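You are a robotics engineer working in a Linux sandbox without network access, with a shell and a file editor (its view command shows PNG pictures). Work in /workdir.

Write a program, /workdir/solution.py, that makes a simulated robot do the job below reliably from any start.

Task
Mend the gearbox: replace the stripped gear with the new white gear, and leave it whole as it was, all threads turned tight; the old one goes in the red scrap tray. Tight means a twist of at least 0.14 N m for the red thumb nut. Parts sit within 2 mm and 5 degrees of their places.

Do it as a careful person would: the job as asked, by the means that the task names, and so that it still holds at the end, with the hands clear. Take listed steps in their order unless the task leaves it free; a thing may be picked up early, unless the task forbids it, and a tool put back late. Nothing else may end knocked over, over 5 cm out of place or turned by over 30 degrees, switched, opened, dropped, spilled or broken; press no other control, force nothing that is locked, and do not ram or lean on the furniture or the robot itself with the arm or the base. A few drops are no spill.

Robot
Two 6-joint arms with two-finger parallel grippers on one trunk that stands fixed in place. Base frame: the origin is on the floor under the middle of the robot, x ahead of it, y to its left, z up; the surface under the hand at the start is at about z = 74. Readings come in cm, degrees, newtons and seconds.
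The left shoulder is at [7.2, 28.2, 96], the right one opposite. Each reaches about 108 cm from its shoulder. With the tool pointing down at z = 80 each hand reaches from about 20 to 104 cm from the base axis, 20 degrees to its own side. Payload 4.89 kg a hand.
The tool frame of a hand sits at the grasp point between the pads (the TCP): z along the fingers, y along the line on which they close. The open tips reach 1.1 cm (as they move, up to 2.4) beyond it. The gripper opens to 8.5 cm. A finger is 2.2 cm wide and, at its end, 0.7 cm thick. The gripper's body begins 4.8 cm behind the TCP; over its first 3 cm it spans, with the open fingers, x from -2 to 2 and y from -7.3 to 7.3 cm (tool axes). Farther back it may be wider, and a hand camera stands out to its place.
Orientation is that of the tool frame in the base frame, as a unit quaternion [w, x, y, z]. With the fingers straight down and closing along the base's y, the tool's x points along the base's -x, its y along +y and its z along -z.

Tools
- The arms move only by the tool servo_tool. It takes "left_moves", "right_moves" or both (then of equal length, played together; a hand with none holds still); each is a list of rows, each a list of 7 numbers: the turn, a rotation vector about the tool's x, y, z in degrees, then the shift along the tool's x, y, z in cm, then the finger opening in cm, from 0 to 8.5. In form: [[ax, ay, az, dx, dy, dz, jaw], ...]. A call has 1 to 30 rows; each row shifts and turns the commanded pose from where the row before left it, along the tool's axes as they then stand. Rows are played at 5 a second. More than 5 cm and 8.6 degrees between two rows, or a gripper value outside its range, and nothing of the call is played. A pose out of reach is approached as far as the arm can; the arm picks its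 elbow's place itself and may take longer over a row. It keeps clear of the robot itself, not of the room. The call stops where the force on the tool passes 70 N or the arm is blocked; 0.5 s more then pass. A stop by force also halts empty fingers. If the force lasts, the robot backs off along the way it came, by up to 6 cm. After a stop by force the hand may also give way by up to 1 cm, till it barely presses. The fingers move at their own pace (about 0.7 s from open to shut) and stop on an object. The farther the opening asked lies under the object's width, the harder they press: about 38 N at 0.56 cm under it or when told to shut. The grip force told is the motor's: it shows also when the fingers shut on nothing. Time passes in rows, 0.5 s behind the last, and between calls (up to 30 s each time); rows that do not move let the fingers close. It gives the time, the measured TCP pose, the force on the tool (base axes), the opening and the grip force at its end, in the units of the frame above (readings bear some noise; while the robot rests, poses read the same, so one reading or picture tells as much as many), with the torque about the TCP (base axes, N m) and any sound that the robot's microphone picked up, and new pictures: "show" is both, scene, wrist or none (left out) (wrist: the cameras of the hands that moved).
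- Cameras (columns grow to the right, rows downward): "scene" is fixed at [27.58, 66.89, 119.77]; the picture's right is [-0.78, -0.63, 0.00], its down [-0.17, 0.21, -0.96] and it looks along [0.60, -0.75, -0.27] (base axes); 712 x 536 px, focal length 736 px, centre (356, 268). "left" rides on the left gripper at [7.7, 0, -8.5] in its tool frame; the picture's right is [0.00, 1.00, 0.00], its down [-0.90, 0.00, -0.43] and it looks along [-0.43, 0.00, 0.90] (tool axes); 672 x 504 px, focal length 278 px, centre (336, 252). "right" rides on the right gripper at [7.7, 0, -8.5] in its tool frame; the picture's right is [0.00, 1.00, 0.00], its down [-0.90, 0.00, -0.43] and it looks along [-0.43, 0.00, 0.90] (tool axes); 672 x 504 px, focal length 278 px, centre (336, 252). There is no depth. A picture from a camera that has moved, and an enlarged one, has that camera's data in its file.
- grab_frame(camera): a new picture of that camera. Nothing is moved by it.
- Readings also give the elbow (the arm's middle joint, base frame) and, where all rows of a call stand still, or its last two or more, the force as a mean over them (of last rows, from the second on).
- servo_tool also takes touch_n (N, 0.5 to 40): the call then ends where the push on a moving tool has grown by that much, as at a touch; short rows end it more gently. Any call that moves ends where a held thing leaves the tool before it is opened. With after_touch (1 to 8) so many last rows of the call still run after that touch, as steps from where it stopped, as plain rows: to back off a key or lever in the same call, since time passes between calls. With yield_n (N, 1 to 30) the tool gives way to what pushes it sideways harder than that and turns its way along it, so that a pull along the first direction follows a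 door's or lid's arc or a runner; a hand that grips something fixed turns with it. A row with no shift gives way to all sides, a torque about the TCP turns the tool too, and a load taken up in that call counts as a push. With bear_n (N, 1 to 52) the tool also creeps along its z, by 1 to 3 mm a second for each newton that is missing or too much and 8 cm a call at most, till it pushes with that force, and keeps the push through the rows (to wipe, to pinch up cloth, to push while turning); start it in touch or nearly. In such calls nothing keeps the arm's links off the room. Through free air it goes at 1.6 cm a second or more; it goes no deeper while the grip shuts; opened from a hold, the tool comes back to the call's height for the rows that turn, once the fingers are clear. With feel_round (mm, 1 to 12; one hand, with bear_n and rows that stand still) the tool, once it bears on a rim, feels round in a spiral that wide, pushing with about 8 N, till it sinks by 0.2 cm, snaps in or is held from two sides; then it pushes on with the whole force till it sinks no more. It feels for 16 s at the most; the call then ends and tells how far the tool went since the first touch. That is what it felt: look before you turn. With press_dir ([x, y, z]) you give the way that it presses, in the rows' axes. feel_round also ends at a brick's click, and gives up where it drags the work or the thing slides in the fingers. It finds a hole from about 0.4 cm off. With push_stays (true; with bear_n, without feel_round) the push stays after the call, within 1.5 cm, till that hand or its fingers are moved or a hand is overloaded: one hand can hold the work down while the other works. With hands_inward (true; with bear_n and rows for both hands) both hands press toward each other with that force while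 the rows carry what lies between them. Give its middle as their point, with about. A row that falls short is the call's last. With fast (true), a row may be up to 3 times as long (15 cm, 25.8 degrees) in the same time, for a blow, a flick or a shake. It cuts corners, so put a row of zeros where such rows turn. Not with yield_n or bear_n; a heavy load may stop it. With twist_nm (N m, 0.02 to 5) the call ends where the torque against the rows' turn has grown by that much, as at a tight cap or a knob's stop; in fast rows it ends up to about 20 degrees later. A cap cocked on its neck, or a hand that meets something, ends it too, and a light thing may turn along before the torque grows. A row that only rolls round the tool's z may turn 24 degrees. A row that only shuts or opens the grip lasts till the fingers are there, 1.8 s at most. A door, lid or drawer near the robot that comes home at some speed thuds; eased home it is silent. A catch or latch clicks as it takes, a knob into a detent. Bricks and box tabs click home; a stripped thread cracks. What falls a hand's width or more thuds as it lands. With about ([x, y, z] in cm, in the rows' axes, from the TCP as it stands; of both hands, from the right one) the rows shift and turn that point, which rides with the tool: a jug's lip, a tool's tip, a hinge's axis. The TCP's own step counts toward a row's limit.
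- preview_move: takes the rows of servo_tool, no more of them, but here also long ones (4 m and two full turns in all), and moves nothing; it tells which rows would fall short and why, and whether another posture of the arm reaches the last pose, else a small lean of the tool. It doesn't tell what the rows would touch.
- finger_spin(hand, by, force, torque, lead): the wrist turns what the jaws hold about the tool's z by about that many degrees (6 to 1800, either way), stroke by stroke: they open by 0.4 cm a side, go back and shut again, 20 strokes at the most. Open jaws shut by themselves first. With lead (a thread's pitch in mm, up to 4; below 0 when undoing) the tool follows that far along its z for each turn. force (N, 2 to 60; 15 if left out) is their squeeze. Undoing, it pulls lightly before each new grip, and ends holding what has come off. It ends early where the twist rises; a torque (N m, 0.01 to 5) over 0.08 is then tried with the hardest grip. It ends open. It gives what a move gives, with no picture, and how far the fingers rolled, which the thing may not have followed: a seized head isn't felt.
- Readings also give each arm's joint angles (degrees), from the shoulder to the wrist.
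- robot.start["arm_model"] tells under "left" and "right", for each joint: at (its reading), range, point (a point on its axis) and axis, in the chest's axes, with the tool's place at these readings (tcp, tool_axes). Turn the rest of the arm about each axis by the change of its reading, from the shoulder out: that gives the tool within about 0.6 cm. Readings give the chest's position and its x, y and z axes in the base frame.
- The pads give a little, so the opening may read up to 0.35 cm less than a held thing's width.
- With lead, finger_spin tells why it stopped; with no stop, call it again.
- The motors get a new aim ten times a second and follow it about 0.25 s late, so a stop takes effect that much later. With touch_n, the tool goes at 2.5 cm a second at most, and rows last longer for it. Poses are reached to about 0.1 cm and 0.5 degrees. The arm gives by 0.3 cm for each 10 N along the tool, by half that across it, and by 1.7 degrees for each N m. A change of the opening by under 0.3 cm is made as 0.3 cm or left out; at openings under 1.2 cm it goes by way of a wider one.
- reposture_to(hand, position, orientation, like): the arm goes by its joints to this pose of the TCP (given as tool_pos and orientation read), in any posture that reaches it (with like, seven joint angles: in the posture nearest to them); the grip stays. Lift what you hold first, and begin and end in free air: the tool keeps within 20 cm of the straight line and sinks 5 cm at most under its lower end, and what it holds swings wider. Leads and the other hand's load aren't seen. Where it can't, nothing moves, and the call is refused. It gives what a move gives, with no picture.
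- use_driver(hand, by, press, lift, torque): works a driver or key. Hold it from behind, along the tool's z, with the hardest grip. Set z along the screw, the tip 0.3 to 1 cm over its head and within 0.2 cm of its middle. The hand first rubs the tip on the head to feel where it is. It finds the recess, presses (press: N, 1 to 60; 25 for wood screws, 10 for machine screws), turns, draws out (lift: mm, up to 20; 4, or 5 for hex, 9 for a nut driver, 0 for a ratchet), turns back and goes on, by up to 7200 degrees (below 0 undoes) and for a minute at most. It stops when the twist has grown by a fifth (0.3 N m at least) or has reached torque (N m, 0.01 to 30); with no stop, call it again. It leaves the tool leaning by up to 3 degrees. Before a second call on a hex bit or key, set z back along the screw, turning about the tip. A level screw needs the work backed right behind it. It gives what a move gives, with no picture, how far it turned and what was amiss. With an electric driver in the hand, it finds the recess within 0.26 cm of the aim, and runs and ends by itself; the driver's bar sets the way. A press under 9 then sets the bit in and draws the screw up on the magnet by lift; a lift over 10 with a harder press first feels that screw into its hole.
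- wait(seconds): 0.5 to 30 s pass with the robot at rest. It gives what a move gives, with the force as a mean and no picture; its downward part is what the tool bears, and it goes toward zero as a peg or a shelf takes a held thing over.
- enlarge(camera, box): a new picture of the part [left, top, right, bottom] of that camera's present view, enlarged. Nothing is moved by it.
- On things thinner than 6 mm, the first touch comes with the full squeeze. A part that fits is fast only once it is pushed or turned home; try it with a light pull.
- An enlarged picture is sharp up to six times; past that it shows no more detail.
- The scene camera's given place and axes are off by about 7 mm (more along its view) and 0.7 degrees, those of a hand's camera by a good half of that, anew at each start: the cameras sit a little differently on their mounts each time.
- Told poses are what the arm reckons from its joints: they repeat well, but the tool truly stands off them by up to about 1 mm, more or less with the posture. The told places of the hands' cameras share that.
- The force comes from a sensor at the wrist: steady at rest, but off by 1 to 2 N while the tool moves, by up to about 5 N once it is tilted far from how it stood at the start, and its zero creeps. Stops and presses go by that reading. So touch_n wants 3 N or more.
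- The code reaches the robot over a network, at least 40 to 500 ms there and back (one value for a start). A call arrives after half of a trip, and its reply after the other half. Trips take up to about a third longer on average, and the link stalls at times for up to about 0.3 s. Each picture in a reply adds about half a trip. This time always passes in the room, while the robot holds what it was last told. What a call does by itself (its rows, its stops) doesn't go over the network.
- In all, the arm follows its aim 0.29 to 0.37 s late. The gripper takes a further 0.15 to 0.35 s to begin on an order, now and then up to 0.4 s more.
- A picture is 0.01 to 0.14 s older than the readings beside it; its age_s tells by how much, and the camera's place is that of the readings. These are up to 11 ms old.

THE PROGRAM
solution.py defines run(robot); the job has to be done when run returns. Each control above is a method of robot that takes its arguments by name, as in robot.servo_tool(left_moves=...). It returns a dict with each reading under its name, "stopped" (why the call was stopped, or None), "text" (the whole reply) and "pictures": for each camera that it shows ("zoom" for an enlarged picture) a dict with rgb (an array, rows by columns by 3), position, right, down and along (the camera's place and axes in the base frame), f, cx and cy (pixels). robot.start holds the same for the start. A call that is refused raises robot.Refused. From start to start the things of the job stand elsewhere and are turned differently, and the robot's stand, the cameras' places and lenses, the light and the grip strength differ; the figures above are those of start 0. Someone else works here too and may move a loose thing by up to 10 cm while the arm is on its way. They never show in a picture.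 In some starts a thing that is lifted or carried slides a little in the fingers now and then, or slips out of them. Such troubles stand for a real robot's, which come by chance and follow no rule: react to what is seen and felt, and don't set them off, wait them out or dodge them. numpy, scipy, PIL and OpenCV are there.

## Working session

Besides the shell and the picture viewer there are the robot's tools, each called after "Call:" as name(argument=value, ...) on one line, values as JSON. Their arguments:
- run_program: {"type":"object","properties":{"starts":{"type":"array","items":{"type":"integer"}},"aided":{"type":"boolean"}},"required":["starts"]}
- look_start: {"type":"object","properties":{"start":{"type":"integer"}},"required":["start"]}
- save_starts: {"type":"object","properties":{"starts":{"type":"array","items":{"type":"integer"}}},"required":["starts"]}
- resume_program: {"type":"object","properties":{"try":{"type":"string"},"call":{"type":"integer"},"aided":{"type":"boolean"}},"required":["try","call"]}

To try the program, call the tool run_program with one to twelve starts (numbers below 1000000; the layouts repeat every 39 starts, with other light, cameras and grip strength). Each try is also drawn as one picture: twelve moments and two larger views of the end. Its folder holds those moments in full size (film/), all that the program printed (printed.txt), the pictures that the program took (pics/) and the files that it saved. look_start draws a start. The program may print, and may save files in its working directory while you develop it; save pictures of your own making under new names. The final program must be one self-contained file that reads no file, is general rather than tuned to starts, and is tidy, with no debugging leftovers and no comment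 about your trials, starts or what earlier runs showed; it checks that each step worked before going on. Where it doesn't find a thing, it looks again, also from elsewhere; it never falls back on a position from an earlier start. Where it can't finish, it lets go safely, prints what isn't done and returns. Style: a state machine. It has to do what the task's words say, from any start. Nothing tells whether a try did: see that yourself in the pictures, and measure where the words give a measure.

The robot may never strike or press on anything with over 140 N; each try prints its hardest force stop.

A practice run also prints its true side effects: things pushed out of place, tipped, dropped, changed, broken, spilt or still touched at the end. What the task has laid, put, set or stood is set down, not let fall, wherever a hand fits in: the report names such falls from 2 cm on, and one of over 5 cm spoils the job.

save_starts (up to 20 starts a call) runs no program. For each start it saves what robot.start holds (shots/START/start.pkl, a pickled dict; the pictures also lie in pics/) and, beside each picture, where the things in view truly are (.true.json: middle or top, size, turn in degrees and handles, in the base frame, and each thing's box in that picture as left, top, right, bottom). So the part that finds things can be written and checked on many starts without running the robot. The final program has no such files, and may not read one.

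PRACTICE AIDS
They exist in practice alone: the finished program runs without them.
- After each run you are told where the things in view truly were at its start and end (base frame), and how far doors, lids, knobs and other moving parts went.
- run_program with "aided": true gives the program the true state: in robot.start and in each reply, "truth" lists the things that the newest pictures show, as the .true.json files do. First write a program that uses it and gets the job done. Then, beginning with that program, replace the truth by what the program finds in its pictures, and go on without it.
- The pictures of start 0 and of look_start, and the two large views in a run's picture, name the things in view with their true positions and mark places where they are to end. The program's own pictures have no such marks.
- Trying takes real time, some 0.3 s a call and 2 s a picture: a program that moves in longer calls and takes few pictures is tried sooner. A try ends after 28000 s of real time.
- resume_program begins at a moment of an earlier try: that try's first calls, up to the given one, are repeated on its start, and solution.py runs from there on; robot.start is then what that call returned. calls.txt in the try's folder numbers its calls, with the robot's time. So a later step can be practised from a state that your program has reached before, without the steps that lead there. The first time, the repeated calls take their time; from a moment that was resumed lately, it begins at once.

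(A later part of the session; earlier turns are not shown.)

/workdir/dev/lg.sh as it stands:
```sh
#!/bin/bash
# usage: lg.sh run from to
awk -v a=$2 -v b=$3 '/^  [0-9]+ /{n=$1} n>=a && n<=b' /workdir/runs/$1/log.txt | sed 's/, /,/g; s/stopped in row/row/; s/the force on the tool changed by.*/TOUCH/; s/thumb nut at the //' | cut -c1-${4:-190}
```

Call:
run_program(starts=[79,80,81,85,88,89,92,97], aided=true)

```text
start 79: the program ran to its end; ended at 1058 s after 407 calls; force stops 0; side effects: gb second is still touched; picture: runs/018_start79/film.png
truly, at the start (base frame, cm): gearbox cover middle [80.5, 3.9, 84.2], turned -90.0 degrees; white gear middle [78.1, -22.3, 76.0], turned 55.0 degrees; green gear middle [80.5, 3.0, 82.2], turned -90.0 degrees; yellow output gear middle [80.5, -0.3, 84.1], turned -90.0 degrees; red thumb nut middle [80.5, 12.0, 84.6], turned -90.0 degrees; red thumb nut middle [80.5, -4.2, 84.6], turned -90.0 degrees; stripped gear middle [80.5, 6.4, 81.3], turned -90.0 degrees; red scrap tray top [87.5, -17.5, 75.6], turned -90.0 degrees; gearbox bed middle [80.5, 3.9, 80.2], turned -90.0 degrees
truly, at the end (base frame, cm): gearbox cover middle [55.6, -21.2, 74.8], turned -97.0 degrees; white gear middle [78.1, -22.3, 76.0], turned 55.0 degrees; green gear middle [66.3, 3.9, 103.4], turned 75.0 degrees; yellow output gear middle [63.5, -14.1, 75.8], turned -175.0 degrees; red thumb nut middle [66.4, 13.8, 74.7], turned 56.0 degrees; red thumb nut middle [53.5, 7.9, 74.7], turned -80.0 degrees; stripped gear middle [80.5, 6.4, 81.3], turned -90.0 degrees; red scrap tray top [87.5, -17.5, 75.6], turned -90.0 degrees; gearbox bed middle [80.5, 3.9, 80.2], turned -90.0 degrees; gearbox board middle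 [87.5, 4.0, 75.1], turned -90.0 degrees; red scrap tray middle [87.5, -17.5, 76.3], turned -90.0 degrees
[77] STAGE near thumb nut
[97] approach: the thumb nut at the motor end was not seen where it had been
[117] solved after 1
[151] STAGE flip thumb nut
[187] solved after 1
[206] STAGE flip cover
[217] flip: the right hand fell short of its goal
[218] turn_over: the right hand fell short of its goal
[219] turn_over: the right hand fell short of its goal
[220] turn_over: the right hand fell short of its goal
[221] turn_over: the right hand fell short of its goal
[222] turn_over: the right hand fell short of its goal
[223] turn_over: the right hand fell short of its goal
[224] turn_over: the right hand fell short of its goal
[225] turn_over: the right hand fell short of its goal
[227] turn_over: the right hand fell short of its goal
[228] turn_over: the right hand fell short of its goal
[229] turn_over: the right hand fell short of its goal
[229] GAVE UP
[229] solved after 12
[230] approach: the right hand fell short of its goal
[232] locate: the right hand fell short of its goal
[265] STAGE near yellow ge
[301] solved after 0
[320] STAGE near green gea
[354] solved after 0
[354] STAGE flip green gea
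[368] flip: no free surface was felt for the green gear
[374] park: no free surface was felt for the green gear
[380] park: no free surface was felt for the green gear
[386] park: no free surface was felt for the green gear
[392] park: no free surface was felt for the green gear
[395] park: there is no free place for the green gear
[397] park: there is no free place for the green gear
[399] park: there is no free place for the green gear
[401] park: there is no free place for the green gear
[403] park: there is no free place for the green gear
[405] park: there is no free place for the green gear
[407] park: there is no free place for the green gear
[407] GAVE UP
[407] solved after 12
calls 407 sim 1058.0 real 1851

start 80: the program ran to its end; ended at 1221 s after 415 calls; force stops 0; side effects: none; picture: runs/018_start80/film.png
truly, at the start (base frame, cm): gearbox cover middle [70.5, 3.9, 84.2], turned -90.0 degrees; white gear middle [66.0, -20.4, 76.0], turned -90.0 degrees; green gear middle [70.5, 3.0, 82.2], turned -90.0 degrees; yellow output gear middle [70.5, -0.3, 84.1], turned -90.0 degrees; red thumb nut middle [70.5, 12.0, 84.6], turned -90.0 degrees; red thumb nut middle [70.5, -4.2, 84.6], turned -90.0 degrees; stripped gear middle [70.5, 6.4, 81.3], turned -90.0 degrees; red scrap tray top [77.5, -17.5, 75.6], turned -90.0 degrees; red scrap tray middle [77.5, -17.5, 76.3], turned -90.0 degrees; gearbox bed middle [70.5, 3.9, 80.2], turned -90.0 degrees; red shop rag middle [69.7, -46.4, 75.9], its own corners [[67.0, -46.1, 74.1], [62.8, -42.6, 77.1], [63.8, -48.9, 77.4], [79.9, -54.3, 74.1]], 26% lying open
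truly, at the end (base frame, cm): gearbox cover middle [49.8, -11.6, 74.8], turned 145.0 degrees; white gear middle [66.0, -20.4, 76.0], turned -90.0 degrees; green gear middle [48.3, 30.5, 74.8], turned 122.0 degrees; yellow output gear middle [55.6, -2.1, 75.8], turned -87.0 degrees; red thumb nut middle [53.2, 14.0, 74.7], turned -37.0 degrees; red thumb nut middle [48.6, 1.7, 74.7], turned 92.0 degrees; stripped gear middle [70.5, 6.4, 81.3], turned -90.0 degrees; red scrap tray top [77.5, -17.5, 75.6], turned -90.0 degrees; gearbox bed middle [70.5, 3.9, 80.2], turned -90.0 degrees; gearbox board middle [77.5, 4.0, 75.1], turned -90.0 degrees; red shop rag middle [69.7, -46.4, 75.9], its own corners [[67.0, -46.1, 74.1], [62.8, -42.6, 77.1], [63.8, -48.9, 77.4], [79.9, -54.3, 74.1]], 26% lying open
[77] STAGE near thumb nut
[111] solved after 0
[144] STAGE flip thumb nut
[180] solved after 1
[192] park: the cover left the fingers
[220] STAGE flip cover
[233] flip: a move was refused: row 1 steps farther than a row can; nothing moved
[234] turn_over: the left hand fell short of its goal
[235] turn_over: the left hand fell short of its goal
[236] turn_over: the left hand fell short of its goal
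[237] turn_over: the left hand fell short of its goal
[238] turn_over: the left hand fell short of its goal
[239] turn_over: the left hand fell short of its goal
[240] turn_over: the left hand fell short of its goal
[241] turn_over: the left hand fell short of its goal
[242] turn_over: the left hand fell short of its goal
[243] turn_over: the left hand fell short of its goal
[244] turn_over: the left hand fell short of its goal
[244] GAVE UP
[244] solved after 12
[245] approach: the left hand fell short of its goal
[247] locate: the left hand fell short of its goal
[280] STAGE near yellow ge
[314] solved after 0
[333] STAGE near green gea
[372] solved after 0
[372] STAGE flip green gea
[414] solved after 1
calls 414 sim 1209.8 real 1982

start 81: the program ran to its end; ended at 1134 s after 396 calls; force stops 0; side effects: none; picture: runs/018_start81/film.png
truly, at the start (base frame, cm): gearbox cover middle [80.5, -1.1, 84.2], turned -90.0 degrees; white gear middle [76.1, -27.2, 76.0], turned 12.0 degrees; green gear middle [80.5, -1.9, 82.2], turned -90.0 degrees; yellow output gear middle [80.5, -5.3, 84.1], turned -90.0 degrees; red thumb nut middle [80.5, 7.0, 84.6], turned -90.0 degrees; red thumb nut middle [80.5, -9.2, 84.6], turned -90.0 degrees; stripped gear middle [80.5, 1.4, 81.3], turned -90.0 degrees; red scrap tray top [87.5, -22.5, 75.6], turned -90.0 degrees; red shop rag middle [79.8, -51.4, 75.9], its own corners [[77.1, -51.0, 74.1], [72.9, -47.6, 77.1], [73.8, -53.9, 77.4], [89.9, -59.3, 74.1]], 26% lying open; red scrap tray middle [87.5, -22.5, 76.3], turned -90.0 degrees
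truly, at the end (base frame, cm): gearbox cover middle [51.6, -13.5, 74.8], turned -38.0 degrees; white gear middle [76.1, -27.2, 76.0], turned 12.0 degrees; green gear middle [54.3, 11.7, 74.8], turned -30.0 degrees; yellow output gear middle [65.6, -7.2, 75.8], turned -88.0 degrees; red thumb nut middle [88.2, -0.5, 75.9], turned -124.0 degrees; red thumb nut middle [60.5, 9.8, 74.7], turned -8.0 degrees; stripped gear middle [80.5, 1.4, 81.3], turned -90.0 degrees; red scrap tray top [87.5, -22.5, 75.6], turned -90.0 degrees; gearbox bed middle [80.5, -1.1, 80.2], turned -90.0 degrees; gearbox board middle [87.5, -1.0, 75.1], turned -90.0 degrees
[77] STAGE near thumb nut
[93] drag: no hand can get at the thumb nut at the motor end
[95] drag: no hand can get at the thumb nut at the motor end
[99] drag: no hand can get at the thumb nut at the motor end
[102] drag: no hand can get at the thumb nut at the motor end
[105] drag: no hand can get at the thumb nut at the motor end
[108] drag: no hand can get at the thumb nut at the motor end
[111] drag: no hand can get at the thumb nut at the motor end
[114] drag: no hand can get at the thumb nut at the motor end
[117] drag: no hand can get at the thumb nut at the motor end
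[120] drag: no hand can get at the thumb nut at the motor end
[123] drag: no hand can get at the thumb nut at the motor end
[126] drag: no hand can get at the thumb nut at the motor end
[126] GAVE UP
[126] solved after 12
[158] STAGE flip thumb nut
[194] solved after 1
[213] STAGE flip cover
[223] flip: the left hand fell short of its goal
[224] turn_over: the left hand fell short of its goal
[225] turn_over: the left hand fell short of its goal
[226] turn_over: the left hand fell short of its goal
[227] turn_over: the left hand fell short of its goal
[228] turn_over: the left hand fell short of its goal
[229] turn_over: the left hand fell short of its goal
[230] turn_over: the left hand fell short of its goal
[231] turn_over: the left hand fell short of its goal
[232] turn_over: the left hand fell short of its goal
[234] turn_over: the left hand fell short of its goal
[235] turn_over: the left hand fell short of its goal
[235] GAVE UP
[235] solved after 12
[253] STAGE near yellow ge
[287] solved after 0
[306] STAGE near green gea
[325] approach: the cover left the fingers
[345] solved after 1
[345] STAGE flip green gea
[369] approach: the green gear was not seen where it had been
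[396] solved after 2
calls 396 sim 1131.9 real 1862

start 85: the program ran to its end; ended at 1509 s after 546 calls; force stops 0; side effects: none; picture: runs/018_start85/film.png
truly, at the start (base frame, cm): gearbox cover middle [85.5, 3.9, 84.2], turned -90.0 degrees; white gear middle [75.4, -14.5, 75.7], turned 25.0 degrees; green gear middle [85.5, 3.1, 82.2], turned -90.0 degrees; yellow output gear middle [85.5, -0.3, 84.1], turned -90.0 degrees; red thumb nut middle [85.5, 12.0, 84.6], turned -90.0 degrees; red thumb nut middle [85.5, -4.2, 84.6], turned -90.0 degrees; stripped gear middle [85.5, 6.4, 81.3], turned -90.0 degrees; red scrap tray top [92.5, -17.5, 75.6], turned -90.0 degrees; red shop rag middle [84.7, -46.4, 75.9], its own corners [[82.1, -46.0, 74.1], [77.9, -42.6, 77.1], [78.8, -48.9, 77.4], [94.9, -54.3, 74.1]], 26% lying open
truly, at the end (base frame, cm): gearbox cover middle [70.1, 1.0, 74.8], turned 93.0 degrees; white gear middle [75.3, -14.5, 75.7], turned 24.0 degrees; green gear middle [65.6, 30.2, 74.8], turned 35.0 degrees; yellow output gear middle [61.5, -2.2, 75.8], turned -95.0 degrees; red thumb nut middle [63.5, 17.0, 74.7], turned 134.0 degrees; red thumb nut middle [58.6, 22.8, 74.7], turned 104.0 degrees; stripped gear middle [85.5, 6.4, 81.3], turned -90.0 degrees; red scrap tray top [92.5, -17.5, 75.6], turned -90.0 degrees; gearbox bed middle [85.5, 4.0, 80.2], turned -90.0 degrees; gearbox board middle [92.5, 4.0, 75.1], turned -90.0 degrees
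[77] STAGE near thumb nut
[131] solved after 1
[165] STAGE flip thumb nut
[176] flip: the thumb nut at the output end left the fingers
[200] solved after 1
[213] park: the cover left the fingers
[223] lift: the cover left the fingers
[244] STAGE flip cover
[250] flip: stopped in row 3 (left hand): the held thing left the tool; the commanded pose is now the measured one
[272] solved after 1
[272] STAGE near cover
[303] grasp: the fingers did not close on the cover
[314] grasp: the fingers did not close on the cover
[325] grasp: the fingers did not close on the cover
[340] grasp: the fingers did not close on the cover
[354] park: the cover left the fingers
[374] grasp: the fingers did not close on the cover
[387] grasp: the fingers did not close on the cover
[415] GAVE UP
[415] solved after 12
[433] STAGE near yellow ge
[452] solved after 0
[471] STAGE near green gea
[505] solved after 0
[505] STAGE flip green gea
[546] solved after 1
calls 546 sim 1503.6 real 2556

start 88: the program ran to its end; ended at 1111 s after 405 calls; force stops 0; side effects: none; picture: runs/018_start88/film.png
truly, at the start (base frame, cm): gearbox cover middle [80.5, 3.9, 84.2], turned -90.0 degrees; white gear middle [71.8, -15.9, 76.0], turned -99.0 degrees; green gear middle [80.5, 3.0, 82.2], turned -90.0 degrees; yellow output gear middle [80.5, -0.3, 84.1], turned -90.0 degrees; red thumb nut middle [80.5, 12.0, 84.6], turned -90.0 degrees; red thumb nut middle [80.5, -4.2, 84.6], turned -90.0 degrees; stripped gear middle [80.5, 6.4, 81.3], turned -90.0 degrees; red scrap tray top [87.5, -17.5, 75.6], turned -90.0 degrees
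truly, at the end (base frame, cm): gearbox cover middle [71.0, 3.5, 75.4], turned 104.0 degrees; white gear middle [71.8, -15.9, 76.0], turned -99.0 degrees; green gear middle [59.8, 20.4, 74.8], turned 27.0 degrees; yellow output gear middle [61.5, -14.2, 75.8], turned 107.0 degrees; red thumb nut middle [66.6, 13.8, 74.7], turned -94.0 degrees; red thumb nut middle [53.5, 7.9, 74.7], turned 101.0 degrees; red scrap tray top [87.5, -17.5, 75.6], turned -90.0 degrees; gearbox bed middle [80.5, 3.9, 80.2], turned -90.0 degrees; gearbox board middle [87.5, 4.0, 75.1], turned -90.0 degrees
[77] STAGE near thumb nut
[103] park: the thumb nut at the motor end left the fingers
[123] solved after 1
[157] STAGE flip thumb nut
[193] solved after 1
[212] STAGE flip cover
[223] flip: the right hand fell short of its goal
[224] turn_over: the right hand fell short of its goal
[225] turn_over: the right hand fell short of its goal
[226] turn_over: the right hand fell short of its goal
[227] turn_over: the right hand fell short of its goal
[228] turn_over: the right hand fell short of its goal
[229] turn_over: the right hand fell short of its goal
[230] turn_over: the right hand fell short of its goal
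[231] turn_over: the right hand fell short of its goal
[233] turn_over: the right hand fell short of its goal
[234] turn_over: the right hand fell short of its goal
[235] turn_over: the right hand fell short of its goal
[235] GAVE UP
[235] solved after 12
[236] approach: the right hand fell short of its goal
[238] locate: the right hand fell short of its goal
[276] STAGE near yellow ge
[311] solved after 0
[330] STAGE near green gea
[364] solved after 0
[364] STAGE flip green gea
[405] solved after 1
calls 405 sim 1104.8 real 1897

start 89: the program ran to its end; ended at 1286 s after 450 calls; force stops 0; side effects: none; picture: runs/018_start89/film.png
truly, at the start (base frame, cm): gearbox cover middle [75.5, -6.1, 84.2], turned -90.0 degrees; white gear middle [66.1, -24.7, 75.9], turned -19.0 degrees; green gear middle [75.5, -7.0, 82.2], turned -90.0 degrees; yellow output gear middle [75.5, -10.3, 84.1], turned -90.0 degrees; red thumb nut middle [75.5, 2.0, 84.6], turned -90.0 degrees; red thumb nut middle [75.5, -14.2, 84.6], turned -90.0 degrees; stripped gear middle [75.5, -3.6, 81.3], turned -90.0 degrees; red scrap tray top [82.5, -27.5, 75.6], turned -90.0 degrees; red scrap tray middle [82.5, -27.5, 76.3], turned -90.0 degrees; gearbox bed middle [75.5, -6.1, 80.2], turned -90.0 degrees; red shop rag middle [74.7, -56.4, 75.9], its own corners [[72.0, -56.1, 74.1], [67.8, -52.6, 77.1], [68.8, -58.9, 77.4], [84.9, -64.3, 74.1]], 26% lying open
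truly, at the end (base frame, cm): gearbox cover middle [55.4, -8.2, 74.8], turned 90.0 degrees; white gear middle [66.0, -24.7, 75.9], turned -19.0 degrees; green gear middle [51.1, 19.5, 74.8], turned -56.0 degrees; yellow output gear middle [52.5, 9.8, 75.8], turned -86.0 degrees; red thumb nut middle [59.5, 6.9, 74.7], turned 79.0 degrees; red thumb nut middle [48.5, 1.8, 74.7], turned -89.0 degrees; red scrap tray top [82.5, -27.5, 75.6], turned -90.0 degrees; gearbox bed middle [75.5, -6.1, 80.2], turned -90.0 degrees; gearbox board middle [82.5, -6.0, 75.1], turned -90.0 degrees
[77] STAGE near thumb nut
[131] solved after 1
[165] STAGE flip thumb nut
[201] solved after 1
[220] STAGE flip cover
[261] solved after 1
[261] STAGE near cover
[303] solved after 1
[321] STAGE near yellow ge
[355] solved after 0
[374] STAGE near green gea
[409] solved after 0
[409] STAGE flip green gea
[450] solved after 1
calls 450 sim 1276.3 real 2091

start 92: the program ran to its end; ended at 1000 s after 373 calls; force stops 0; side effects: none; picture: runs/018_start92/film.png
truly, at the start (base frame, cm): gearbox cover middle [80.5, 3.9, 84.2], turned -90.0 degrees; white gear middle [78.3, -18.2, 76.0], turned -60.0 degrees; green gear middle [80.5, 3.0, 82.2], turned -90.0 degrees; yellow output gear middle [80.5, -0.3, 84.1], turned -90.0 degrees; red thumb nut middle [80.5, 12.0, 84.6], turned -90.0 degrees; red thumb nut middle [80.5, -4.2, 84.6], turned -90.0 degrees; stripped gear middle [80.5, 6.4, 81.3], turned -90.0 degrees; red scrap tray top [87.5, -17.5, 75.6], turned -90.0 degrees; red scrap tray middle [87.5, -17.5, 76.3], turned -90.0 degrees; gearbox bed middle [80.5, 3.9, 80.2], turned -90.0 degrees; red shop rag middle [79.7, -46.4, 75.9], its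 own corners [[77.0, -46.1, 74.1], [72.8, -42.6, 77.1], [73.8, -48.9, 77.4], [89.9, -54.3, 74.1]], 26% lying open
truly, at the end (base frame, cm): gearbox cover middle [46.3, -4.0, 74.8], turned 142.0 degrees; white gear middle [78.3, -18.2, 76.0], turned -60.0 degrees; green gear middle [55.6, -23.4, 74.8], turned 140.0 degrees; yellow output gear middle [63.5, -14.0, 75.8], turned -91.0 degrees; red thumb nut middle [66.6, 13.8, 74.7], turned -64.0 degrees; red thumb nut middle [53.5, 6.8, 74.7], turned 97.0 degrees; stripped gear middle [80.5, 6.4, 81.3], turned -90.0 degrees; red scrap tray top [87.5, -17.5, 75.6], turned -90.0 degrees; red scrap tray middle [87.5, -17.5, 76.3], turned -90.0 degrees; red shop rag middle [79.7, -46.4, 75.9], its own corners [[77.0, -46.1, 74.1], [72.8, -42.6, 77.1], [73.8, -48.9, 77.4], [89.9, -54.3, 74.1]], 26% lying open; gearbox bed middle [80.5, 3.9, 80.2], turned -90.0 degrees; gearbox board middle [87.5, 4.0, 75.1], turned -90.0 degrees; blue shop rag middle [99.3, -45.0, 75.6], its own corners [[107.2, -50.1, 75.3], [103.7, -40.2, 74.1], [90.6, -42.9, 74.2], [98.2, -56.1, 74.4]], 34% lying open
[82] STAGE near thumb nut
[115] solved after 0
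[149] STAGE flip thumb nut
[185] solved after 1
[204] STAGE flip cover
[215] flip: the right hand fell short of its goal
[216] turn_over: the right hand fell short of its goal
[217] turn_over: the right hand fell short of its goal
[218] turn_over: the right hand fell short of its goal
[219] turn_over: the right hand fell short of its goal
[220] turn_over: the right hand fell short of its goal
[221] turn_over: the right hand fell short of its goal
[222] turn_over: the right hand fell short of its goal
[223] turn_over: the right hand fell short of its goal
[225] turn_over: the right hand fell short of its goal
[226] turn_over: the right hand fell short of its goal
[227] turn_over: the right hand fell short of its goal
[227] GAVE UP
[227] solved after 12
[228] approach: the right hand fell short of its goal
[230] locate: the right hand fell short of its goal
[258] STAGE near yellow ge
[277] solved after 0
[296] STAGE near green gea
[331] solved after 0
[331] STAGE flip green gea
[373] solved after 1
calls 373 sim 989.4 real 1618

start 97: the program ran to its end; ended at 1365 s after 527 calls; force stops 0; side effects: none; picture: runs/018_start97/film.png
truly, at the start (base frame, cm): gearbox cover middle [75.5, -1.1, 84.2], turned -90.0 degrees; white gear middle [68.0, -24.1, 76.0], turned 57.0 degrees; green gear middle [75.5, -2.0, 82.2], turned -90.0 degrees; yellow output gear middle [75.5, -5.3, 84.1], turned -90.0 degrees; red thumb nut middle [75.5, 7.0, 84.6], turned -90.0 degrees; red thumb nut middle [75.5, -9.2, 84.6], turned -90.0 degrees; stripped gear middle [75.5, 1.4, 81.3], turned -90.0 degrees; red scrap tray top [80.4, -22.1, 75.6], turned 128.0 degrees; red scrap tray middle [80.4, -22.1, 76.3], turned 128.0 degrees; red shop rag middle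 [74.7, -51.4, 75.9], its own corners [[72.0, -51.1, 74.1], [67.8, -47.6, 77.1], [68.8, -53.9, 77.4], [84.9, -59.3, 74.1]], 26% lying open; gearbox bed middle [75.5, -1.1, 80.2], turned -90.0 degrees
truly, at the end (base frame, cm): gearbox cover middle [78.7, -18.6, 78.9], turned 110.0 degrees; white gear middle [68.0, -24.1, 76.0], turned 57.0 degrees; green gear middle [58.5, -19.2, 74.8], turned -164.0 degrees; yellow output gear middle [75.7, -7.5, 84.6], turned -101.0 degrees; red thumb nut middle [58.6, 10.9, 74.7], turned 174.0 degrees; red thumb nut middle [49.5, 1.8, 74.7], turned -88.0 degrees; stripped gear middle [75.5, 1.1, 81.9], turned -90.0 degrees; red scrap tray top [80.5, -22.3, 75.6], turned 127.0 degrees; red scrap tray middle [80.5, -22.3, 76.3], turned 127.0 degrees; gearbox bed middle [75.5, -1.3, 80.6], turned -90.0 degrees; gearbox board middle [82.5, -1.0, 75.1], turned -90.0 degrees; red shop rag middle [74.7, -51.4, 75.9], its own corners [[72.0, -51.1, 74.1], [67.8, -47.6, 77.1], [68.8, -53.9, 77.4], [84.9, -59.3, 74.1]], 26% lying open
[77] STAGE near thumb nut
[131] solved after 1
[165] STAGE flip thumb nut
[201] solved after 1
[220] STAGE flip cover
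[233] flip: the cover's end did not meet the table
[237] turn_over: the cover's end did not meet the table
[241] turn_over: the cover's end did not meet the table
[245] turn_over: the cover's end did not meet the table
[249] turn_over: the cover's end did not meet the table
[253] turn_over: the cover's end did not meet the table
[257] turn_over: the cover's end did not meet the table
[261] turn_over: the cover's end did not meet the table
[265] turn_over: the cover's end did not meet the table
[269] turn_over: the cover's end did not meet the table
[273] turn_over: the cover's end did not meet the table
[277] turn_over: the cover's end did not meet the table
[277] GAVE UP
[277] solved after 12
[285] grasp: the hand touched something on its way to the yellow gear
[333] grasp: the hand touched something on its way to the yellow gear
[340] grasp: the hand touched something on its way to the yellow gear
[347] grasp: the hand touched something on its way to the yellow gear
[354] grasp: the hand touched something on its way to the yellow gear
[361] grasp: the hand touched something on its way to the yellow gear
[368] grasp: the hand touched something on its way to the yellow gear
[375] grasp: the hand touched something on its way to the yellow gear
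[382] grasp: the hand touched something on its way to the yellow gear
[389] grasp: the hand touched something on its way to the yellow gear
[396] grasp: the hand touched something on its way to the yellow gear
[403] grasp: the hand touched something on its way to the yellow gear
[403] GAVE UP
[403] solved after 12
[421] STAGE near green gea
[450] park: the green gear left the fingers
[459] grasp: the fingers did not close on the green gear
[482] solved after 2
[482] STAGE flip green gea
[488] flip: stopped in row 3 (left hand): the held thing left the tool; the commanded pose is now the measured one
[505] park: the green gear left the fingers
[527] solved after 2
calls 527 sim 1364.4 real 2303
```

```bash
cd /workdir && dev/lg.sh 018_start79 362 376 170; echo; dev/lg.sh 018_start85 288 345 170 | grep -v '^== \(locate\|find\)' | awk '!(/^    f/ && prev ~ /^    f/ && substr($0,10)==substr(prev,10)) {print} {prev=$0}' | head -70
```

```text
  362 904.4 r n9 touch_n=4.5 [55.47,15.65,78.0] y30.2 a[-32.0,-18.6] F [0.61,-0.42,0.92] Tz 0.06 o 5.04 38.4  
  363 906.6 r n7 [55.47,15.68,90.23] y30.2 a[-32.0,-18.6] F [0.43,-1.03,0.36] Tz 0.16 o 5.04 38.2  
== park green gear table [363] t=906.6
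  364 910.6 r n3 [55.47,15.68,91.55] y30.2 a[-32.0,-18.6] F [0.85,-0.99,0.8] Tz 0.17 o 5.04 39.4  
  365 916.7 r n27 [56.05,-22.21,91.61] y-25.8 a[48.3,-23.5] F [1.1,-1.35,0.61] Tz -0.07 o 5.04 38.9  
  366 918.7 r n6 [56.04,-22.22,79.74] y-26.3 a[48.1,-24.0] F [1.79,-1.44,-0.12] Tz -0.1 o 5.04 39.0  
  367 920.6 r n9 touch_n=5 [56.06,-22.23,78.25] y-26.4 a[48.1,-24.0] F [1.9,-1.4,2.9] Tz -0.08 o 5.04 38.7 row 7 (right hand): TOUCH
  368 921.9 r n27 touch_n=4 [56.05,-22.22,78.25] y-26.4 a[48.1,-24.0] F [1.3,-1.2,2.7] Tz -0.1 o 5.04 38.3 row 3 (right hand): TOUCH
PRINT flip: no free surface was felt for the green gear
== park green gear table [368] t=921.9
  369 926.8 r n7 [56.02,-22.25,91.67] y-26.4 a[48.1,-24.0] F [1.13,-1.69,0.81] Tz -0.23 o 5.04 38.3  
  370 929.9 r n12 [58.28,-22.75,91.7] y6.3 a[53.5,5.7] F [-0.06,-1.12,0.38] Tz -0.16 o 5.04 38.0  
  371 932.0 r n6 [58.25,-22.85,79.8] y6.0 a[53.4,5.8] F [0.63,-1.2,-0.4] Tz -0.19 o 5.04 38.4  
== measure_grip green gear table [371] t=932.0
    f109 r2.55 s0.59 v1.00 c0.83 [56.39,-23.01,79.48] y126.4 a[-53.2,-5.6] moved [-0.05,0.08,0.06] true green ge [0.79,-0.01,-0.28] 103.0 111
    f110 r2.55 s0.45 v1.00 c0.83 [56.6,-23.05,79.71] y126.9 a[-53.2,-6.3] moved [0.15,0.04,0.3] true green ge [0.59,0.04,-0.51] 103.0 111
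    grip [-0.34,0.04,-1.86] y180.0 a[-37.8,0.1] FLIP
  373 934.7 r n9 touch_n=5 [58.24,-22.83,78.25] y6.0 a[53.5,5.8] F [0.9,-1.1,2.2] Tz -0.21 o 5.04 38.2 row 7 (right hand): TOUCH
  374 936.0 r n27 touch_n=4 [58.24,-22.83,78.25] y6.0 a[53.5,5.8] F [0.4,-1.4,2.3] Tz -0.23 o 5.04 38.0 row 3 (right hand): TOUCH
PRINT park: no free surface was felt for the green gear
== park green gear table [374] t=936.0
  375 940.6 r n7 [58.27,-22.84,91.65] y6.0 a[53.5,5.8] F [0.33,-1.52,0.32] Tz -0.25 o 5.04 38.8  
  376 943.9 r n13 [55.95,-24.41,91.66] y-28.6 a[47.1,-25.9] F [1.76,-1.14,0.57] Tz -0.05 o 5.04 38.3  

  289 746.9 l n6 [79.09,2.38,88.97] y-30.0 a[-0.1,-0.1] F [0.3,-0.39,-0.12] Tz 0.0 o 0.0 35.7  
  290 748.5 l n5 [79.03,2.32,81.31] y-30.0 a[-0.1,-0.1] F [0.8,-0.46,-0.25] Tz 0.01 o 0.0 35.5  
  291 752.5 l n23 touch_n=5 [79.04,2.34,78.63] y-30.0 a[-0.1,-0.1] F [0.4,-0.2,0.5] Tz 0.02 o 0.0 37.8 row 17 (left hand): TOUCH
  292 757.1 l n20 bear_n=6 [76.16,2.06,78.02] y-30.1 a[-0.5,0.0] F [2.0,0.0,7.1] Tz -0.01 o 0.0 38.4  
  293 759.0 l n6 [76.01,2.1,82.66] y-30.1 a[-0.1,0.3] F [0.22,-0.3,-0.4] Tz -0.01 o 0.0 35.7  
    f087 r9.6 s0.92 v0.87 c1.00 [76.76,2.06,75.19] y-87.1 a[0.5,-0.1] moved [0.16,-0.02,-0.59] true gearbox  [0.04,-0.06,0.06] 93.0 0
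== approach cover table [295] t=759.0
  296 775.4 l n5 [76.06,2.09,89.3] y-30.1 a[-0.1,0.3] F [0.21,-0.26,-0.35] Tz -0.02 o 0.0 35.2  
  297 777.4 l n7 [76.36,10.04,89.32] y-86.7 a[0.8,0.0] F [0.25,-0.08,-0.15] Tz -0.02 o 5.85 0.0  
  298 779.1 l n5 [76.36,10.02,82.72] y-87.2 a[0.8,0.0] F [0.48,-0.37,0.18] Tz 0.01 o 5.85 0.0  
    f088 r9.6 s0.91 v0.85 c1.00 [76.78,2.07,75.17] y-87.1 a[0.0,-0.4] moved [0.06,-0.01,-0.11] true gearbox  [0.02,-0.07,0.08] 93.0 0
== grasp cover table [299] t=779.1
    plan 38 4.85 [76.37,10.17,77.8] y-87.1 a[0.0,-0.4]
  300 789.4 l n3 [76.32,10.16,80.74] y-87.2 a[0.2,-0.3] F [0.3,-0.04,0.02] Tz 0.0 o 5.85 0.1  
  301 792.1 l n10 touch_n=6 [76.34,10.17,77.75] y-87.2 a[0.2,-0.3] F [0.4,-0.37,0.36] Tz 0.01 o 5.85 0.1  
  302 794.3 l n3 [76.4,10.15,78.0] y-87.2 a[-0.1,-0.1] F [0.01,0.23,5.34] Tz 0.01 o 0.0 37.5  
  303 796.4 l n1 [76.39,10.15,77.97] y-87.2 a[0.0,-0.2] F [0.33,-0.11,0.03] Tz 0.0 o 5.88 0.0  
PRINT grasp: the fingers did not close on the cover
  304 798.2 l n6 [76.32,10.12,88.71] y-87.2 a[0.0,-0.2] F [0.19,-0.08,-0.15] Tz -0.01 o 5.88 0.0  
  305 800.1 l n6 [75.7,-0.65,93.9] y-109.7 a[-0.0,-0.2] F [0.2,-0.2,0.2] Tz -0.02 o 8.51 0.0  
    f089 r9.6 s0.93 v0.98 c1.00 [76.78,2.08,75.18] y-87.1 a[-0.1,-0.2] moved [-0.07,0.0,-0.6] true gearbox  [0.03,-0.08,0.07] 93.0 0
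== approach cover table [307] t=800.1
  308 816.4 l n15 [76.35,10.05,87.95] y92.8 a[0.2,-0.1] F [0.38,-0.18,-0.15] Tz -0.01 o 5.85 0.0  
  309 817.8 l n4 [76.37,10.05,82.7] y92.8 a[0.2,-0.1] F [0.34,-0.25,0.02] Tz 0.0 o 5.85 0.0  
    f090 r9.6 s0.92 v0.76 c1.00 [76.73,2.03,75.2] y-87.1 a[-0.3,-0.0] moved [-0.05,-0.07,-0.06] true gearbox  [0.07,-0.03,0.05] 93.0 0
== grasp cover table [310] t=817.8
    plan 37 4.85 [76.32,10.02,77.69] y92.9 a[-0.3,-0.0]
  311 827.2 l n3 [76.31,10.01,80.68] y92.8 a[-0.3,0.2] F [0.59,-0.31,0.2] Tz -0.01 o 5.85 0.0  
  312 829.9 l n10 touch_n=6 [76.27,10.0,77.63] y92.8 a[-0.3,0.2] F [0.4,-0.39,0.4] Tz 0.0 o 5.85 0.0  
  313 832.3 l n3 [76.39,10.02,78.01] y92.8 a[-0.6,-0.0] F [0.28,0.59,6.02] Tz -0.02 o 0.0 37.6  
  314 834.6 l n1 [76.36,10.02,78.04] y92.9 a[-0.5,-0.0] F [0.3,-0.23,0.13] Tz -0.02 o 5.88 0.0  
PRINT grasp: the fingers did not close on the cover
  315 836.4 l n6 [76.37,9.98,88.59] y92.9 a[-0.5,-0.0] F [-0.07,-0.17,-0.2] Tz -0.02 o 5.88 0.0  
  316 840.1 l n15 [75.74,-0.77,93.94] y-110.2 a[0.1,0.1] F [-0.03,-0.55,0.11] Tz 0.0 o 8.51 0.1  
    f091 r9.6 s0.93 v0.98 c1.00 [76.74,2.05,75.19] y-87.2 a[-0.6,-0.2] moved [-0.01,-0.01,-0.59] true gearbox  [-0.04,-0.05,0.06] 93.0 0
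== approach cover table [318] t=840.1
  319 855.3 l n6 [76.47,6.07,88.06] y-87.2 a[-0.7,-0.1] F [0.25,-0.27,-0.17] Tz 0.0 o 5.85 0.0  
  320 856.8 l n4 [76.48,6.04,82.7] y-87.3 a[-0.7,-0.1] F [0.58,-0.38,-0.11] Tz 0.0 o 5.85 0.1  
    f092 r9.6 s0.86 v1.00 c1.00 [76.73,2.05,75.21] y-87.2 a[0.0,-0.2] moved [-0.02,-0.01,-0.06] true gearbox  [-0.03,-0.05,0.04] 93.0 0
== grasp cover table [321] t=856.8
    plan 39 4.85 [76.53,6.08,77.73] y-87.2 a[0.0,-0.2]
  322 866.0 l n3 [76.53,6.05,80.73] y-87.2 a[0.0,-0.3] F [0.58,-0.25,-0.05] Tz 0.0 o 5.85 0.0  
  323 868.7 l n10 touch_n=6 [76.53,6.05,77.67] y-87.2 a[0.0,-0.3] F [0.47,-0.49,0.34] Tz 0.01 o 5.85 0.0  
  324 870.9 l n3 [76.6,6.05,78.01] y-87.2 a[-0.3,-0.2] F [-0.1,0.13,5.52] Tz -0.02 o 0.0 37.5  
  325 873.0 l n1 [76.58,6.05,78.03] y-87.2 a[-0.1,-0.2] F [0.49,-0.19,0.43] Tz -0.01 o 5.85 0.0  
PRINT grasp: the fingers did not close on the cover
  326 874.8 l n6 [76.56,6.05,88.63] y-87.2 a[-0.1,-0.2] F [-0.15,-0.31,0.28] Tz -0.01 o 5.85 0.0  
  327 878.3 l n14 [75.74,4.89,93.92] y110.0 a[0.1,-0.1] F [0.23,-0.25,0.08] Tz 0.0 o 8.51 0.0  
    f093 r9.6 s0.91 v0.97 c1.00 [76.68,2.01,75.18] y-87.0 a[-1.2,0.1] moved [-0.09,0.08,-0.6] true gearbox  [-0.06,-0.11,0.07] 93.0 0
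== approach cover table [329] t=878.3
  330 894.4 l n5 [76.46,3.16,88.28] y92.8 a[-1.9,10.0] F [0.06,-0.43,-0.14] Tz 0.0 o 5.85 0.0  
  331 895.9 l n4 [76.47,3.18,82.68] y92.9 a[-2.0,10.0] F [0.26,-0.45,-0.35] Tz -0.01 o 5.85 0.0  
    f094 r9.6 s0.91 v1.00 c1.00 [76.64,2.01,75.2] y-87.0 a[-0.2,0.1] moved [-0.04,0.01,-0.03] true gearbox  [-0.04,-0.11,0.05] 93.0 0
  333 907.4 l n5 [76.5,3.18,89.06] y92.9 a[-2.0,10.0] F [-0.51,-0.31,-0.31] Tz -0.02 o 5.85 0.1  
  334 909.1 l n5 [76.49,5.95,88.92] y92.9 a[-0.1,0.1] F [-0.19,-0.34,0.01] Tz -0.02 o 5.85 0.0  
  335 910.7 l n5 [76.43,6.01,82.63] y92.9 a[-0.1,0.1] F [0.53,-0.22,0.31] Tz -0.01 o 5.85 0.0  
    f095 r9.6 s0.89 v0.89 c1.00 [76.66,2.01,75.22] y-87.0 a[-0.3,0.1] moved [0.02,0.01,-0.03] true gearbox  [-0.06,-0.11,0.03] 93.0 0
== grasp cover table [336] t=910.7
    plan 36 4.85 [76.44,6.0,77.69] y93.0 a[-0.3,0.1]
  337 923.0 l n3 [76.44,6.01,80.65] y92.9 a[-0.1,0.1] F [0.39,-0.19,-0.24] Tz 0.0 o 5.85 0.1  
  338 925.6 l n10 touch_n=6 [76.5,5.98,77.57] y92.9 a[-0.1,0.1] F [0.32,-0.47,0.49] Tz 0.0 o 5.85 0.1  
  339 928.1 l n3 [76.46,5.92,78.02] y92.9 a[-0.4,0.1] F [-0.46,0.03,7.03] Tz -0.02 o 0.0 38.1  
  340 930.1 l n1 [76.45,5.93,77.99] y92.9 a[-0.3,0.2] F [0.39,-0.66,0.65] Tz -0.02 o 5.85 0.0  
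PRINT grasp: the fingers did not close on the cover
  341 932.0 l n6 [76.44,5.96,88.61] y92.9 a[-0.3,0.2] F [-0.12,-0.5,-0.11] Tz -0.02 o 5.85 0.0  
  342 933.6 l n5 [75.59,4.79,93.95] y110.1 a[-0.0,-0.3] F [0.01,-0.43,-0.06] Tz -0.04 o 8.51 0.0  
    f096 r9.6 s0.87 v0.97 c1.00 [76.48,1.96,75.21] y-86.9 a[-23.7,0.2] moved [0.14,-0.02,-0.51] true gearbox  [-0.07,-0.07,0.01] 93.0 24
== approach cover table [344] t=933.6
  345 950.6 l n9 [73.39,0.67,90.12] y95.4 a[-22.9,-9.8] F [0.64,0.65,0.67] Tz -0.05 o 5.85 0.1  
```

```bash
cd /workdir && dev/lg.sh 018_start97 222 238 150; dev/lg.sh 018_start89 228 260 150 | cut -c1-140; ls runs/018_start97/film
```

```text
  222 590.7 l n14 [42.03,33.02,108.11] y-0.1 a[-0.1,0.0] F [-1.09,0.67,0.48] Tz 0.01 o 8.48 0.1  
  223 594.3 r n14 [56.32,-15.99,93.0] y90.3 a[0.1,-36.5] F [0.19,-0.16,-0.7] Tz -0.12 o 5.85 0.0  
  224 596.5 r n7 [56.36,-15.93,80.38] y90.1 a[0.2,-36.5] F [-0.05,-0.63,-0.74] Tz -0.13 o 5.85 0.0  
== grasp cover table [224] t=596.5
    plan 115 4.85 [56.38,-12.73,76.57] y90.0 a[-0.1,-36.6]
  225 597.9 r n3 [56.35,-14.67,78.83] y90.1 a[0.2,-36.5] F [-0.09,-0.61,-0.75] Tz -0.09 o 5.85 0.0  
  226 600.7 r n10 touch_n=6 [56.39,-12.74,76.55] y90.1 a[0.0,-36.5] F [-0.68,-0.8,-0.25] Tz -0.17 o 5.85 0.0  
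  227 602.5 r n3 [56.39,-12.75,76.55] y90.1 a[0.0,-36.5] F [-0.8,-0.9,-0.18] Tz -0.15 o 4.79 37.8  
== lift cover table [227] t=602.5
  228 605.1 r n9 touch_n=4.5 [56.35,-14.03,78.09] y90.1 a[0.0,-36.3] F [-0.57,-0.81,-1.35] Tz -0.13 o 4.79 37.7  
  229 607.4 r n7 [56.37,-14.03,90.34] y90.1 a[0.0,-36.3] F [-0.42,-0.71,-0.95] Tz -0.09 o 4.79 37.9  
== park cover table [229] t=607.4
== turn_over cover table [229] t=607.4
  230 610.2 r n8 [56.37,-13.97,106.06] y90.1 a[0.0,-36.3] F [-0.71,-0.58,-1.04] Tz -0.16 o 4.79 37.6  
  231 616.2 r n26 [49.68,-7.95,106.01] y23.8 a[49.2,22.0] F [-0.26,0.09,-0.82] Tz -0.04 o 4.79 38.1  
  232 618.4 r n7 [49.62,-8.0,93.57] y23.7 a[49.3,21.8] F [-0.14,0.3,-1.6] Tz -0.01 o 4.79 37.7  
  233 625.0 r n29 touch_n=5 [49.69,-7.98,89.54] y23.7 a[49.3,21.9] F [0.29,0.65,1.09] Tz 0.03 o 4.79 37.6  
PRINT flip: the cover's end did not meet the table
== park cover table [233] t=625.0
== turn_over cover table [233] t=625.0
  234 627.9 r n8 [49.62,-8.04,105.98] y23.7 a[49.2,21.8] F [-0.45,0.13,-0.24] Tz 0.0 o 4.79 37.3  
  235 629.2 r n3 [49.62,-8.04,105.98] y23.7 a[49.2,21.8] F [-0.34,0.43,-1.02] Tz 0.01 o 4.79 38.0  
  236 631.5 r n7 [49.67,-8.01,93.56] y23.7 a[49.2,21.8] F [-0.11,0.53,-1.49] Tz 0.03 o 4.79 37.3  
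  237 638.1 r n29 touch_n=5 [49.69,-7.98,89.57] y23.7 a[49.3,21.9] F [0.25,0.59,0.75] Tz 0.01 o 4.79 37.8  
PRINT turn_over: the cover's end did not meet the table
== park cover table [237] t=638.1
== turn_over cover table [237] t=638.1
  238 640.9 r n8 [49.68,-7.98,105.98] y23.7 a[49.3,21.8] F [-0.37,0.39,-0.6] Tz 0.03 o 4.79 37.7  
  228 632.6 r n7 [55.54,4.59,90.39] y-90.2 a[-0.5,37.0] F [0.92,0.78,-0.53] Tz -0.12 o 4.79 44.1  
== park cover table [228] t=632.6
== turn_over cover table [228] t=632.6
  229 635.1 r n8 [55.54,4.6,106.01] y-90.2 a[-0.5,37.0] F [0.82,0.4,-0.25] Tz -0.11 o 4.79 43.5  
  230 640.1 r n20 [49.81,-7.99,106.1] y23.9 a[49.3,21.8] F [-0.43,0.69,0.97] Tz 0.01 o 4.79 43.9  
  231 642.4 r n7 [49.79,-7.97,93.46] y23.8 a[49.3,21.8] F [-0.4,0.54,0.37] Tz -0.01 o 4.79 43.5  
  232 647.2 r n29 touch_n=5 [49.82,-7.97,90.83] y23.7 a[49.3,21.7] F [-0.4,0.7,0.5] Tz -0.01 o 4.79 42.9 row 21 (right hand): TOUCH
  233 654.1 r n30 [58.25,-4.32,84.21] y23.7 a[37.5,16.6] F [-0.2,0.7,1.5] Tz -0.04 o 4.79 43.9  
  234 659.0 r n20 [59.2,-3.8,76.74] y23.7 a[0.2,0.2] F [0.2,0.1,2.2] Tz 0.0 o 4.79 42.8  
  235 660.5 r n3 touch_n=5 [59.21,-3.81,76.67] y23.7 a[0.2,0.0] F [0.01,-0.03,1.99] Tz 0.0 o 4.79 43.6  
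  236 662.5 r n19 touch_n=4 [59.23,-3.81,76.16] y23.8 a[0.1,0.0] F [0.1,-0.2,1.1] Tz 0.01 o 4.79 43.7 row 7 (right hand): TOUCH
  237 663.9 r n1 [59.22,-3.81,76.15] y23.8 a[0.1,-0.1] F [-0.26,-0.34,0.28] Tz -0.01 o 5.88 0.1  
  238 665.9 r n6 [59.23,-3.82,81.14] y23.8 a[-0.1,-0.1] F [-0.53,-0.21,0.1] Tz -0.02 o 5.88 0.0  
== check cover table [238] t=665.9
    f069 r9.6 s0.91 v0.60 c1.00 [49.87,-8.0,75.6] y69.4 a[0.1,0.1] FLIP moved [-1.67,-0.8,1.43] true gearbox  [-0.08,-0.01,-0.05] 24.0 180
== approach cover table [239] t=665.9
  240 674.0 r n6 [59.16,-3.85,91.94] y23.8 a[-0.1,-0.1] F [-0.5,-0.45,0.12] Tz -0.01 o 5.88 0.0  
  241 677.5 r n13 [38.26,-13.19,91.89] y24.0 a[-33.8,-15.1] F [-1.78,-0.83,0.09] Tz 0.0 o 5.88 0.1  
  242 679.6 r n6 [38.3,-13.15,80.37] y24.0 a[-33.8,-15.1] F [-1.18,-0.6,-0.09] Tz 0.05 o 5.88 0.2  
    f070 r9.6 s0.94 v1.00 c1.00 [49.91,-7.96,75.63] y25.6 a[0.1,0.1] FLIP moved [0.03,0.04,0.03] true gearbox  [-0.11,-0.04,-0.08] 24.0 180
    f071 r9.6 s0.94 v1.00 c1.00 [49.91,-7.96,75.64] y0.6 a[0.2,0.0] FLIP moved [0.04,0.04,0.03] true gearbox  [-0.11,-0.04,-0.09] 24.0 180
    f072 r9.6 s0.94 v1.00 c1.00 [49.91,-7.96,75.64] y0.1 a[0.2,0.0] FLIP moved [0.04,0.04,0.03] true gearbox  [-0.12,-0.04,-0.09] 24.0 180
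== grasp cover table [244] t=679.6
    plan 102 4.85 [41.24,-11.82,76.61] y24.0 a[-33.8,-15.0]
  245 683.2 r n3 [39.48,-12.56,78.84] y24.0 a[-33.8,-15.1] F [-1.23,-0.48,-0.48] Tz 0.05 o 5.88 0.0  
  246 686.1 r n10 touch_n=6 [41.25,-11.79,76.57] y24.0 a[-33.8,-15.1] F [-1.59,-0.42,-0.44] Tz 0.02 o 5.88 0.0  
  247 688.0 r n3 [41.25,-11.78,76.58] y24.0 a[-33.8,-15.1] F [-1.69,-0.38,-0.33] Tz 0.01 o 4.79 42.9  
== lift cover table [247] t=688.0
  248 690.7 r n9 touch_n=4.5 [40.1,-12.25,78.09] y24.0 a[-33.7,-15.1] F [-1.43,-0.31,-1.22] Tz -0.01 o 4.79 42.8  
  249 693.0 r n7 [40.06,-12.25,89.29] y24.0 a[-33.7,-15.1] F [-1.72,-0.52,-1.5] Tz 0.0 o 4.79 43.2  
== carry cover table [249] t=693.0
== measure_grip cover table [249] t=693.0
    f073 r9.6 s0.88 v0.93 c1.00 [48.72,-8.4,88.27] y-32.2 a[0.0,-0.0] FLIP moved [-0.0,0.03,-0.06] true gearbox  [-0.02,-0.0,-0.02] 24.0 180
    f074 r9.6 s0.88 v0.93 c1.00 [48.72,-8.4,88.27] y-43.8 a[0.0,-0.0] FLIP moved [-0.0,0.03,-0.06] true gearbox  [-0.02,-0.0,-0.02] 24.0 180
    grip [6.6,-0.0,-6.88] y0.4 a[-36.9,-0.1] FLIP
== park cover table [250] t=693.0
== turn_over cover table [250] t=693.0
  251 696.3 r n8 [40.07,-12.33,105.85] y24.0 a[-33.7,-15.1] F [-1.54,-0.4,-1.03] Tz 0.0 o 4.79 42.6  
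  252 703.2 r n30 [49.71,-7.99,105.86] y23.9 a[49.2,21.8] F [-0.59,0.65,1.43] Tz -0.02 o 4.79 43.1  
  253 705.5 r n7 [49.76,-7.91,93.44] y23.9 a[49.1,21.7] F [-0.07,0.78,0.49] Tz 0.02 o 4.79 43.2  
  254 709.9 r n29 touch_n=5 [49.78,-7.92,91.25] y23.9 a[49.2,21.8] F [-0.8,0.4,2.2] Tz 0.0 o 4.79 42.9 row 18 (right hand): TOUCH
  255 716.9 r n30 [58.28,-4.25,84.39] y23.9 a[37.2,16.5] F [0.2,0.5,1.9] Tz -0.01 o 4.79 42.1  
  256 722.7 r n20 [59.24,-3.75,76.6] y24.0 a[-0.4,-0.1] F [-0.8,-0.3,0.8] Tz 0.03 o 4.79 43.9  
  257 724.1 r n3 touch_n=5 [59.25,-3.74,76.61] y24.0 a[-0.4,-0.1] F [-0.68,-0.31,1.0] Tz 0.02 o 4.79 43.6  
  258 726.1 r n19 touch_n=4 [59.25,-3.78,76.15] y23.9 a[-0.4,-0.1] F [-0.1,0.3,1.2] Tz -0.01 o 4.79 43.2 row 6 (right hand): TOUCH
  259 728.5 r n1 [59.26,-3.8,76.26] y24.0 a[-0.4,-0.1] F [-0.29,0.03,0.35] Tz 0.0 o 5.84 0.0  
  260 730.6 r n6 [59.21,-3.81,81.2] y24.0 a[-0.4,-0.1] F [-0.64,-0.22,0.12] Tz 0.02 o 5.84 0.0  
== check cover table [260] t=730.6
    f075 r9.6 s0.96 v0.65 c1.00 [51.84,-7.14,73.98] y23.9 a[-0.3,0.1] moved [0.26,0.04,-0.1] true gearbox  [-0.04,0.04,0.07] -156.0 0
PRINT solved after 1
PRINT STAGE near cover
== approach cover table [261] t=730.6
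00_0s.png
01_37s.png
02_75s.png
03_146s.png
04_214s.png
05_314s.png
06_446s.png
07_618s.png
08_816s.png
09_1009s.png
10_1200s.png
11_1365s.png
```

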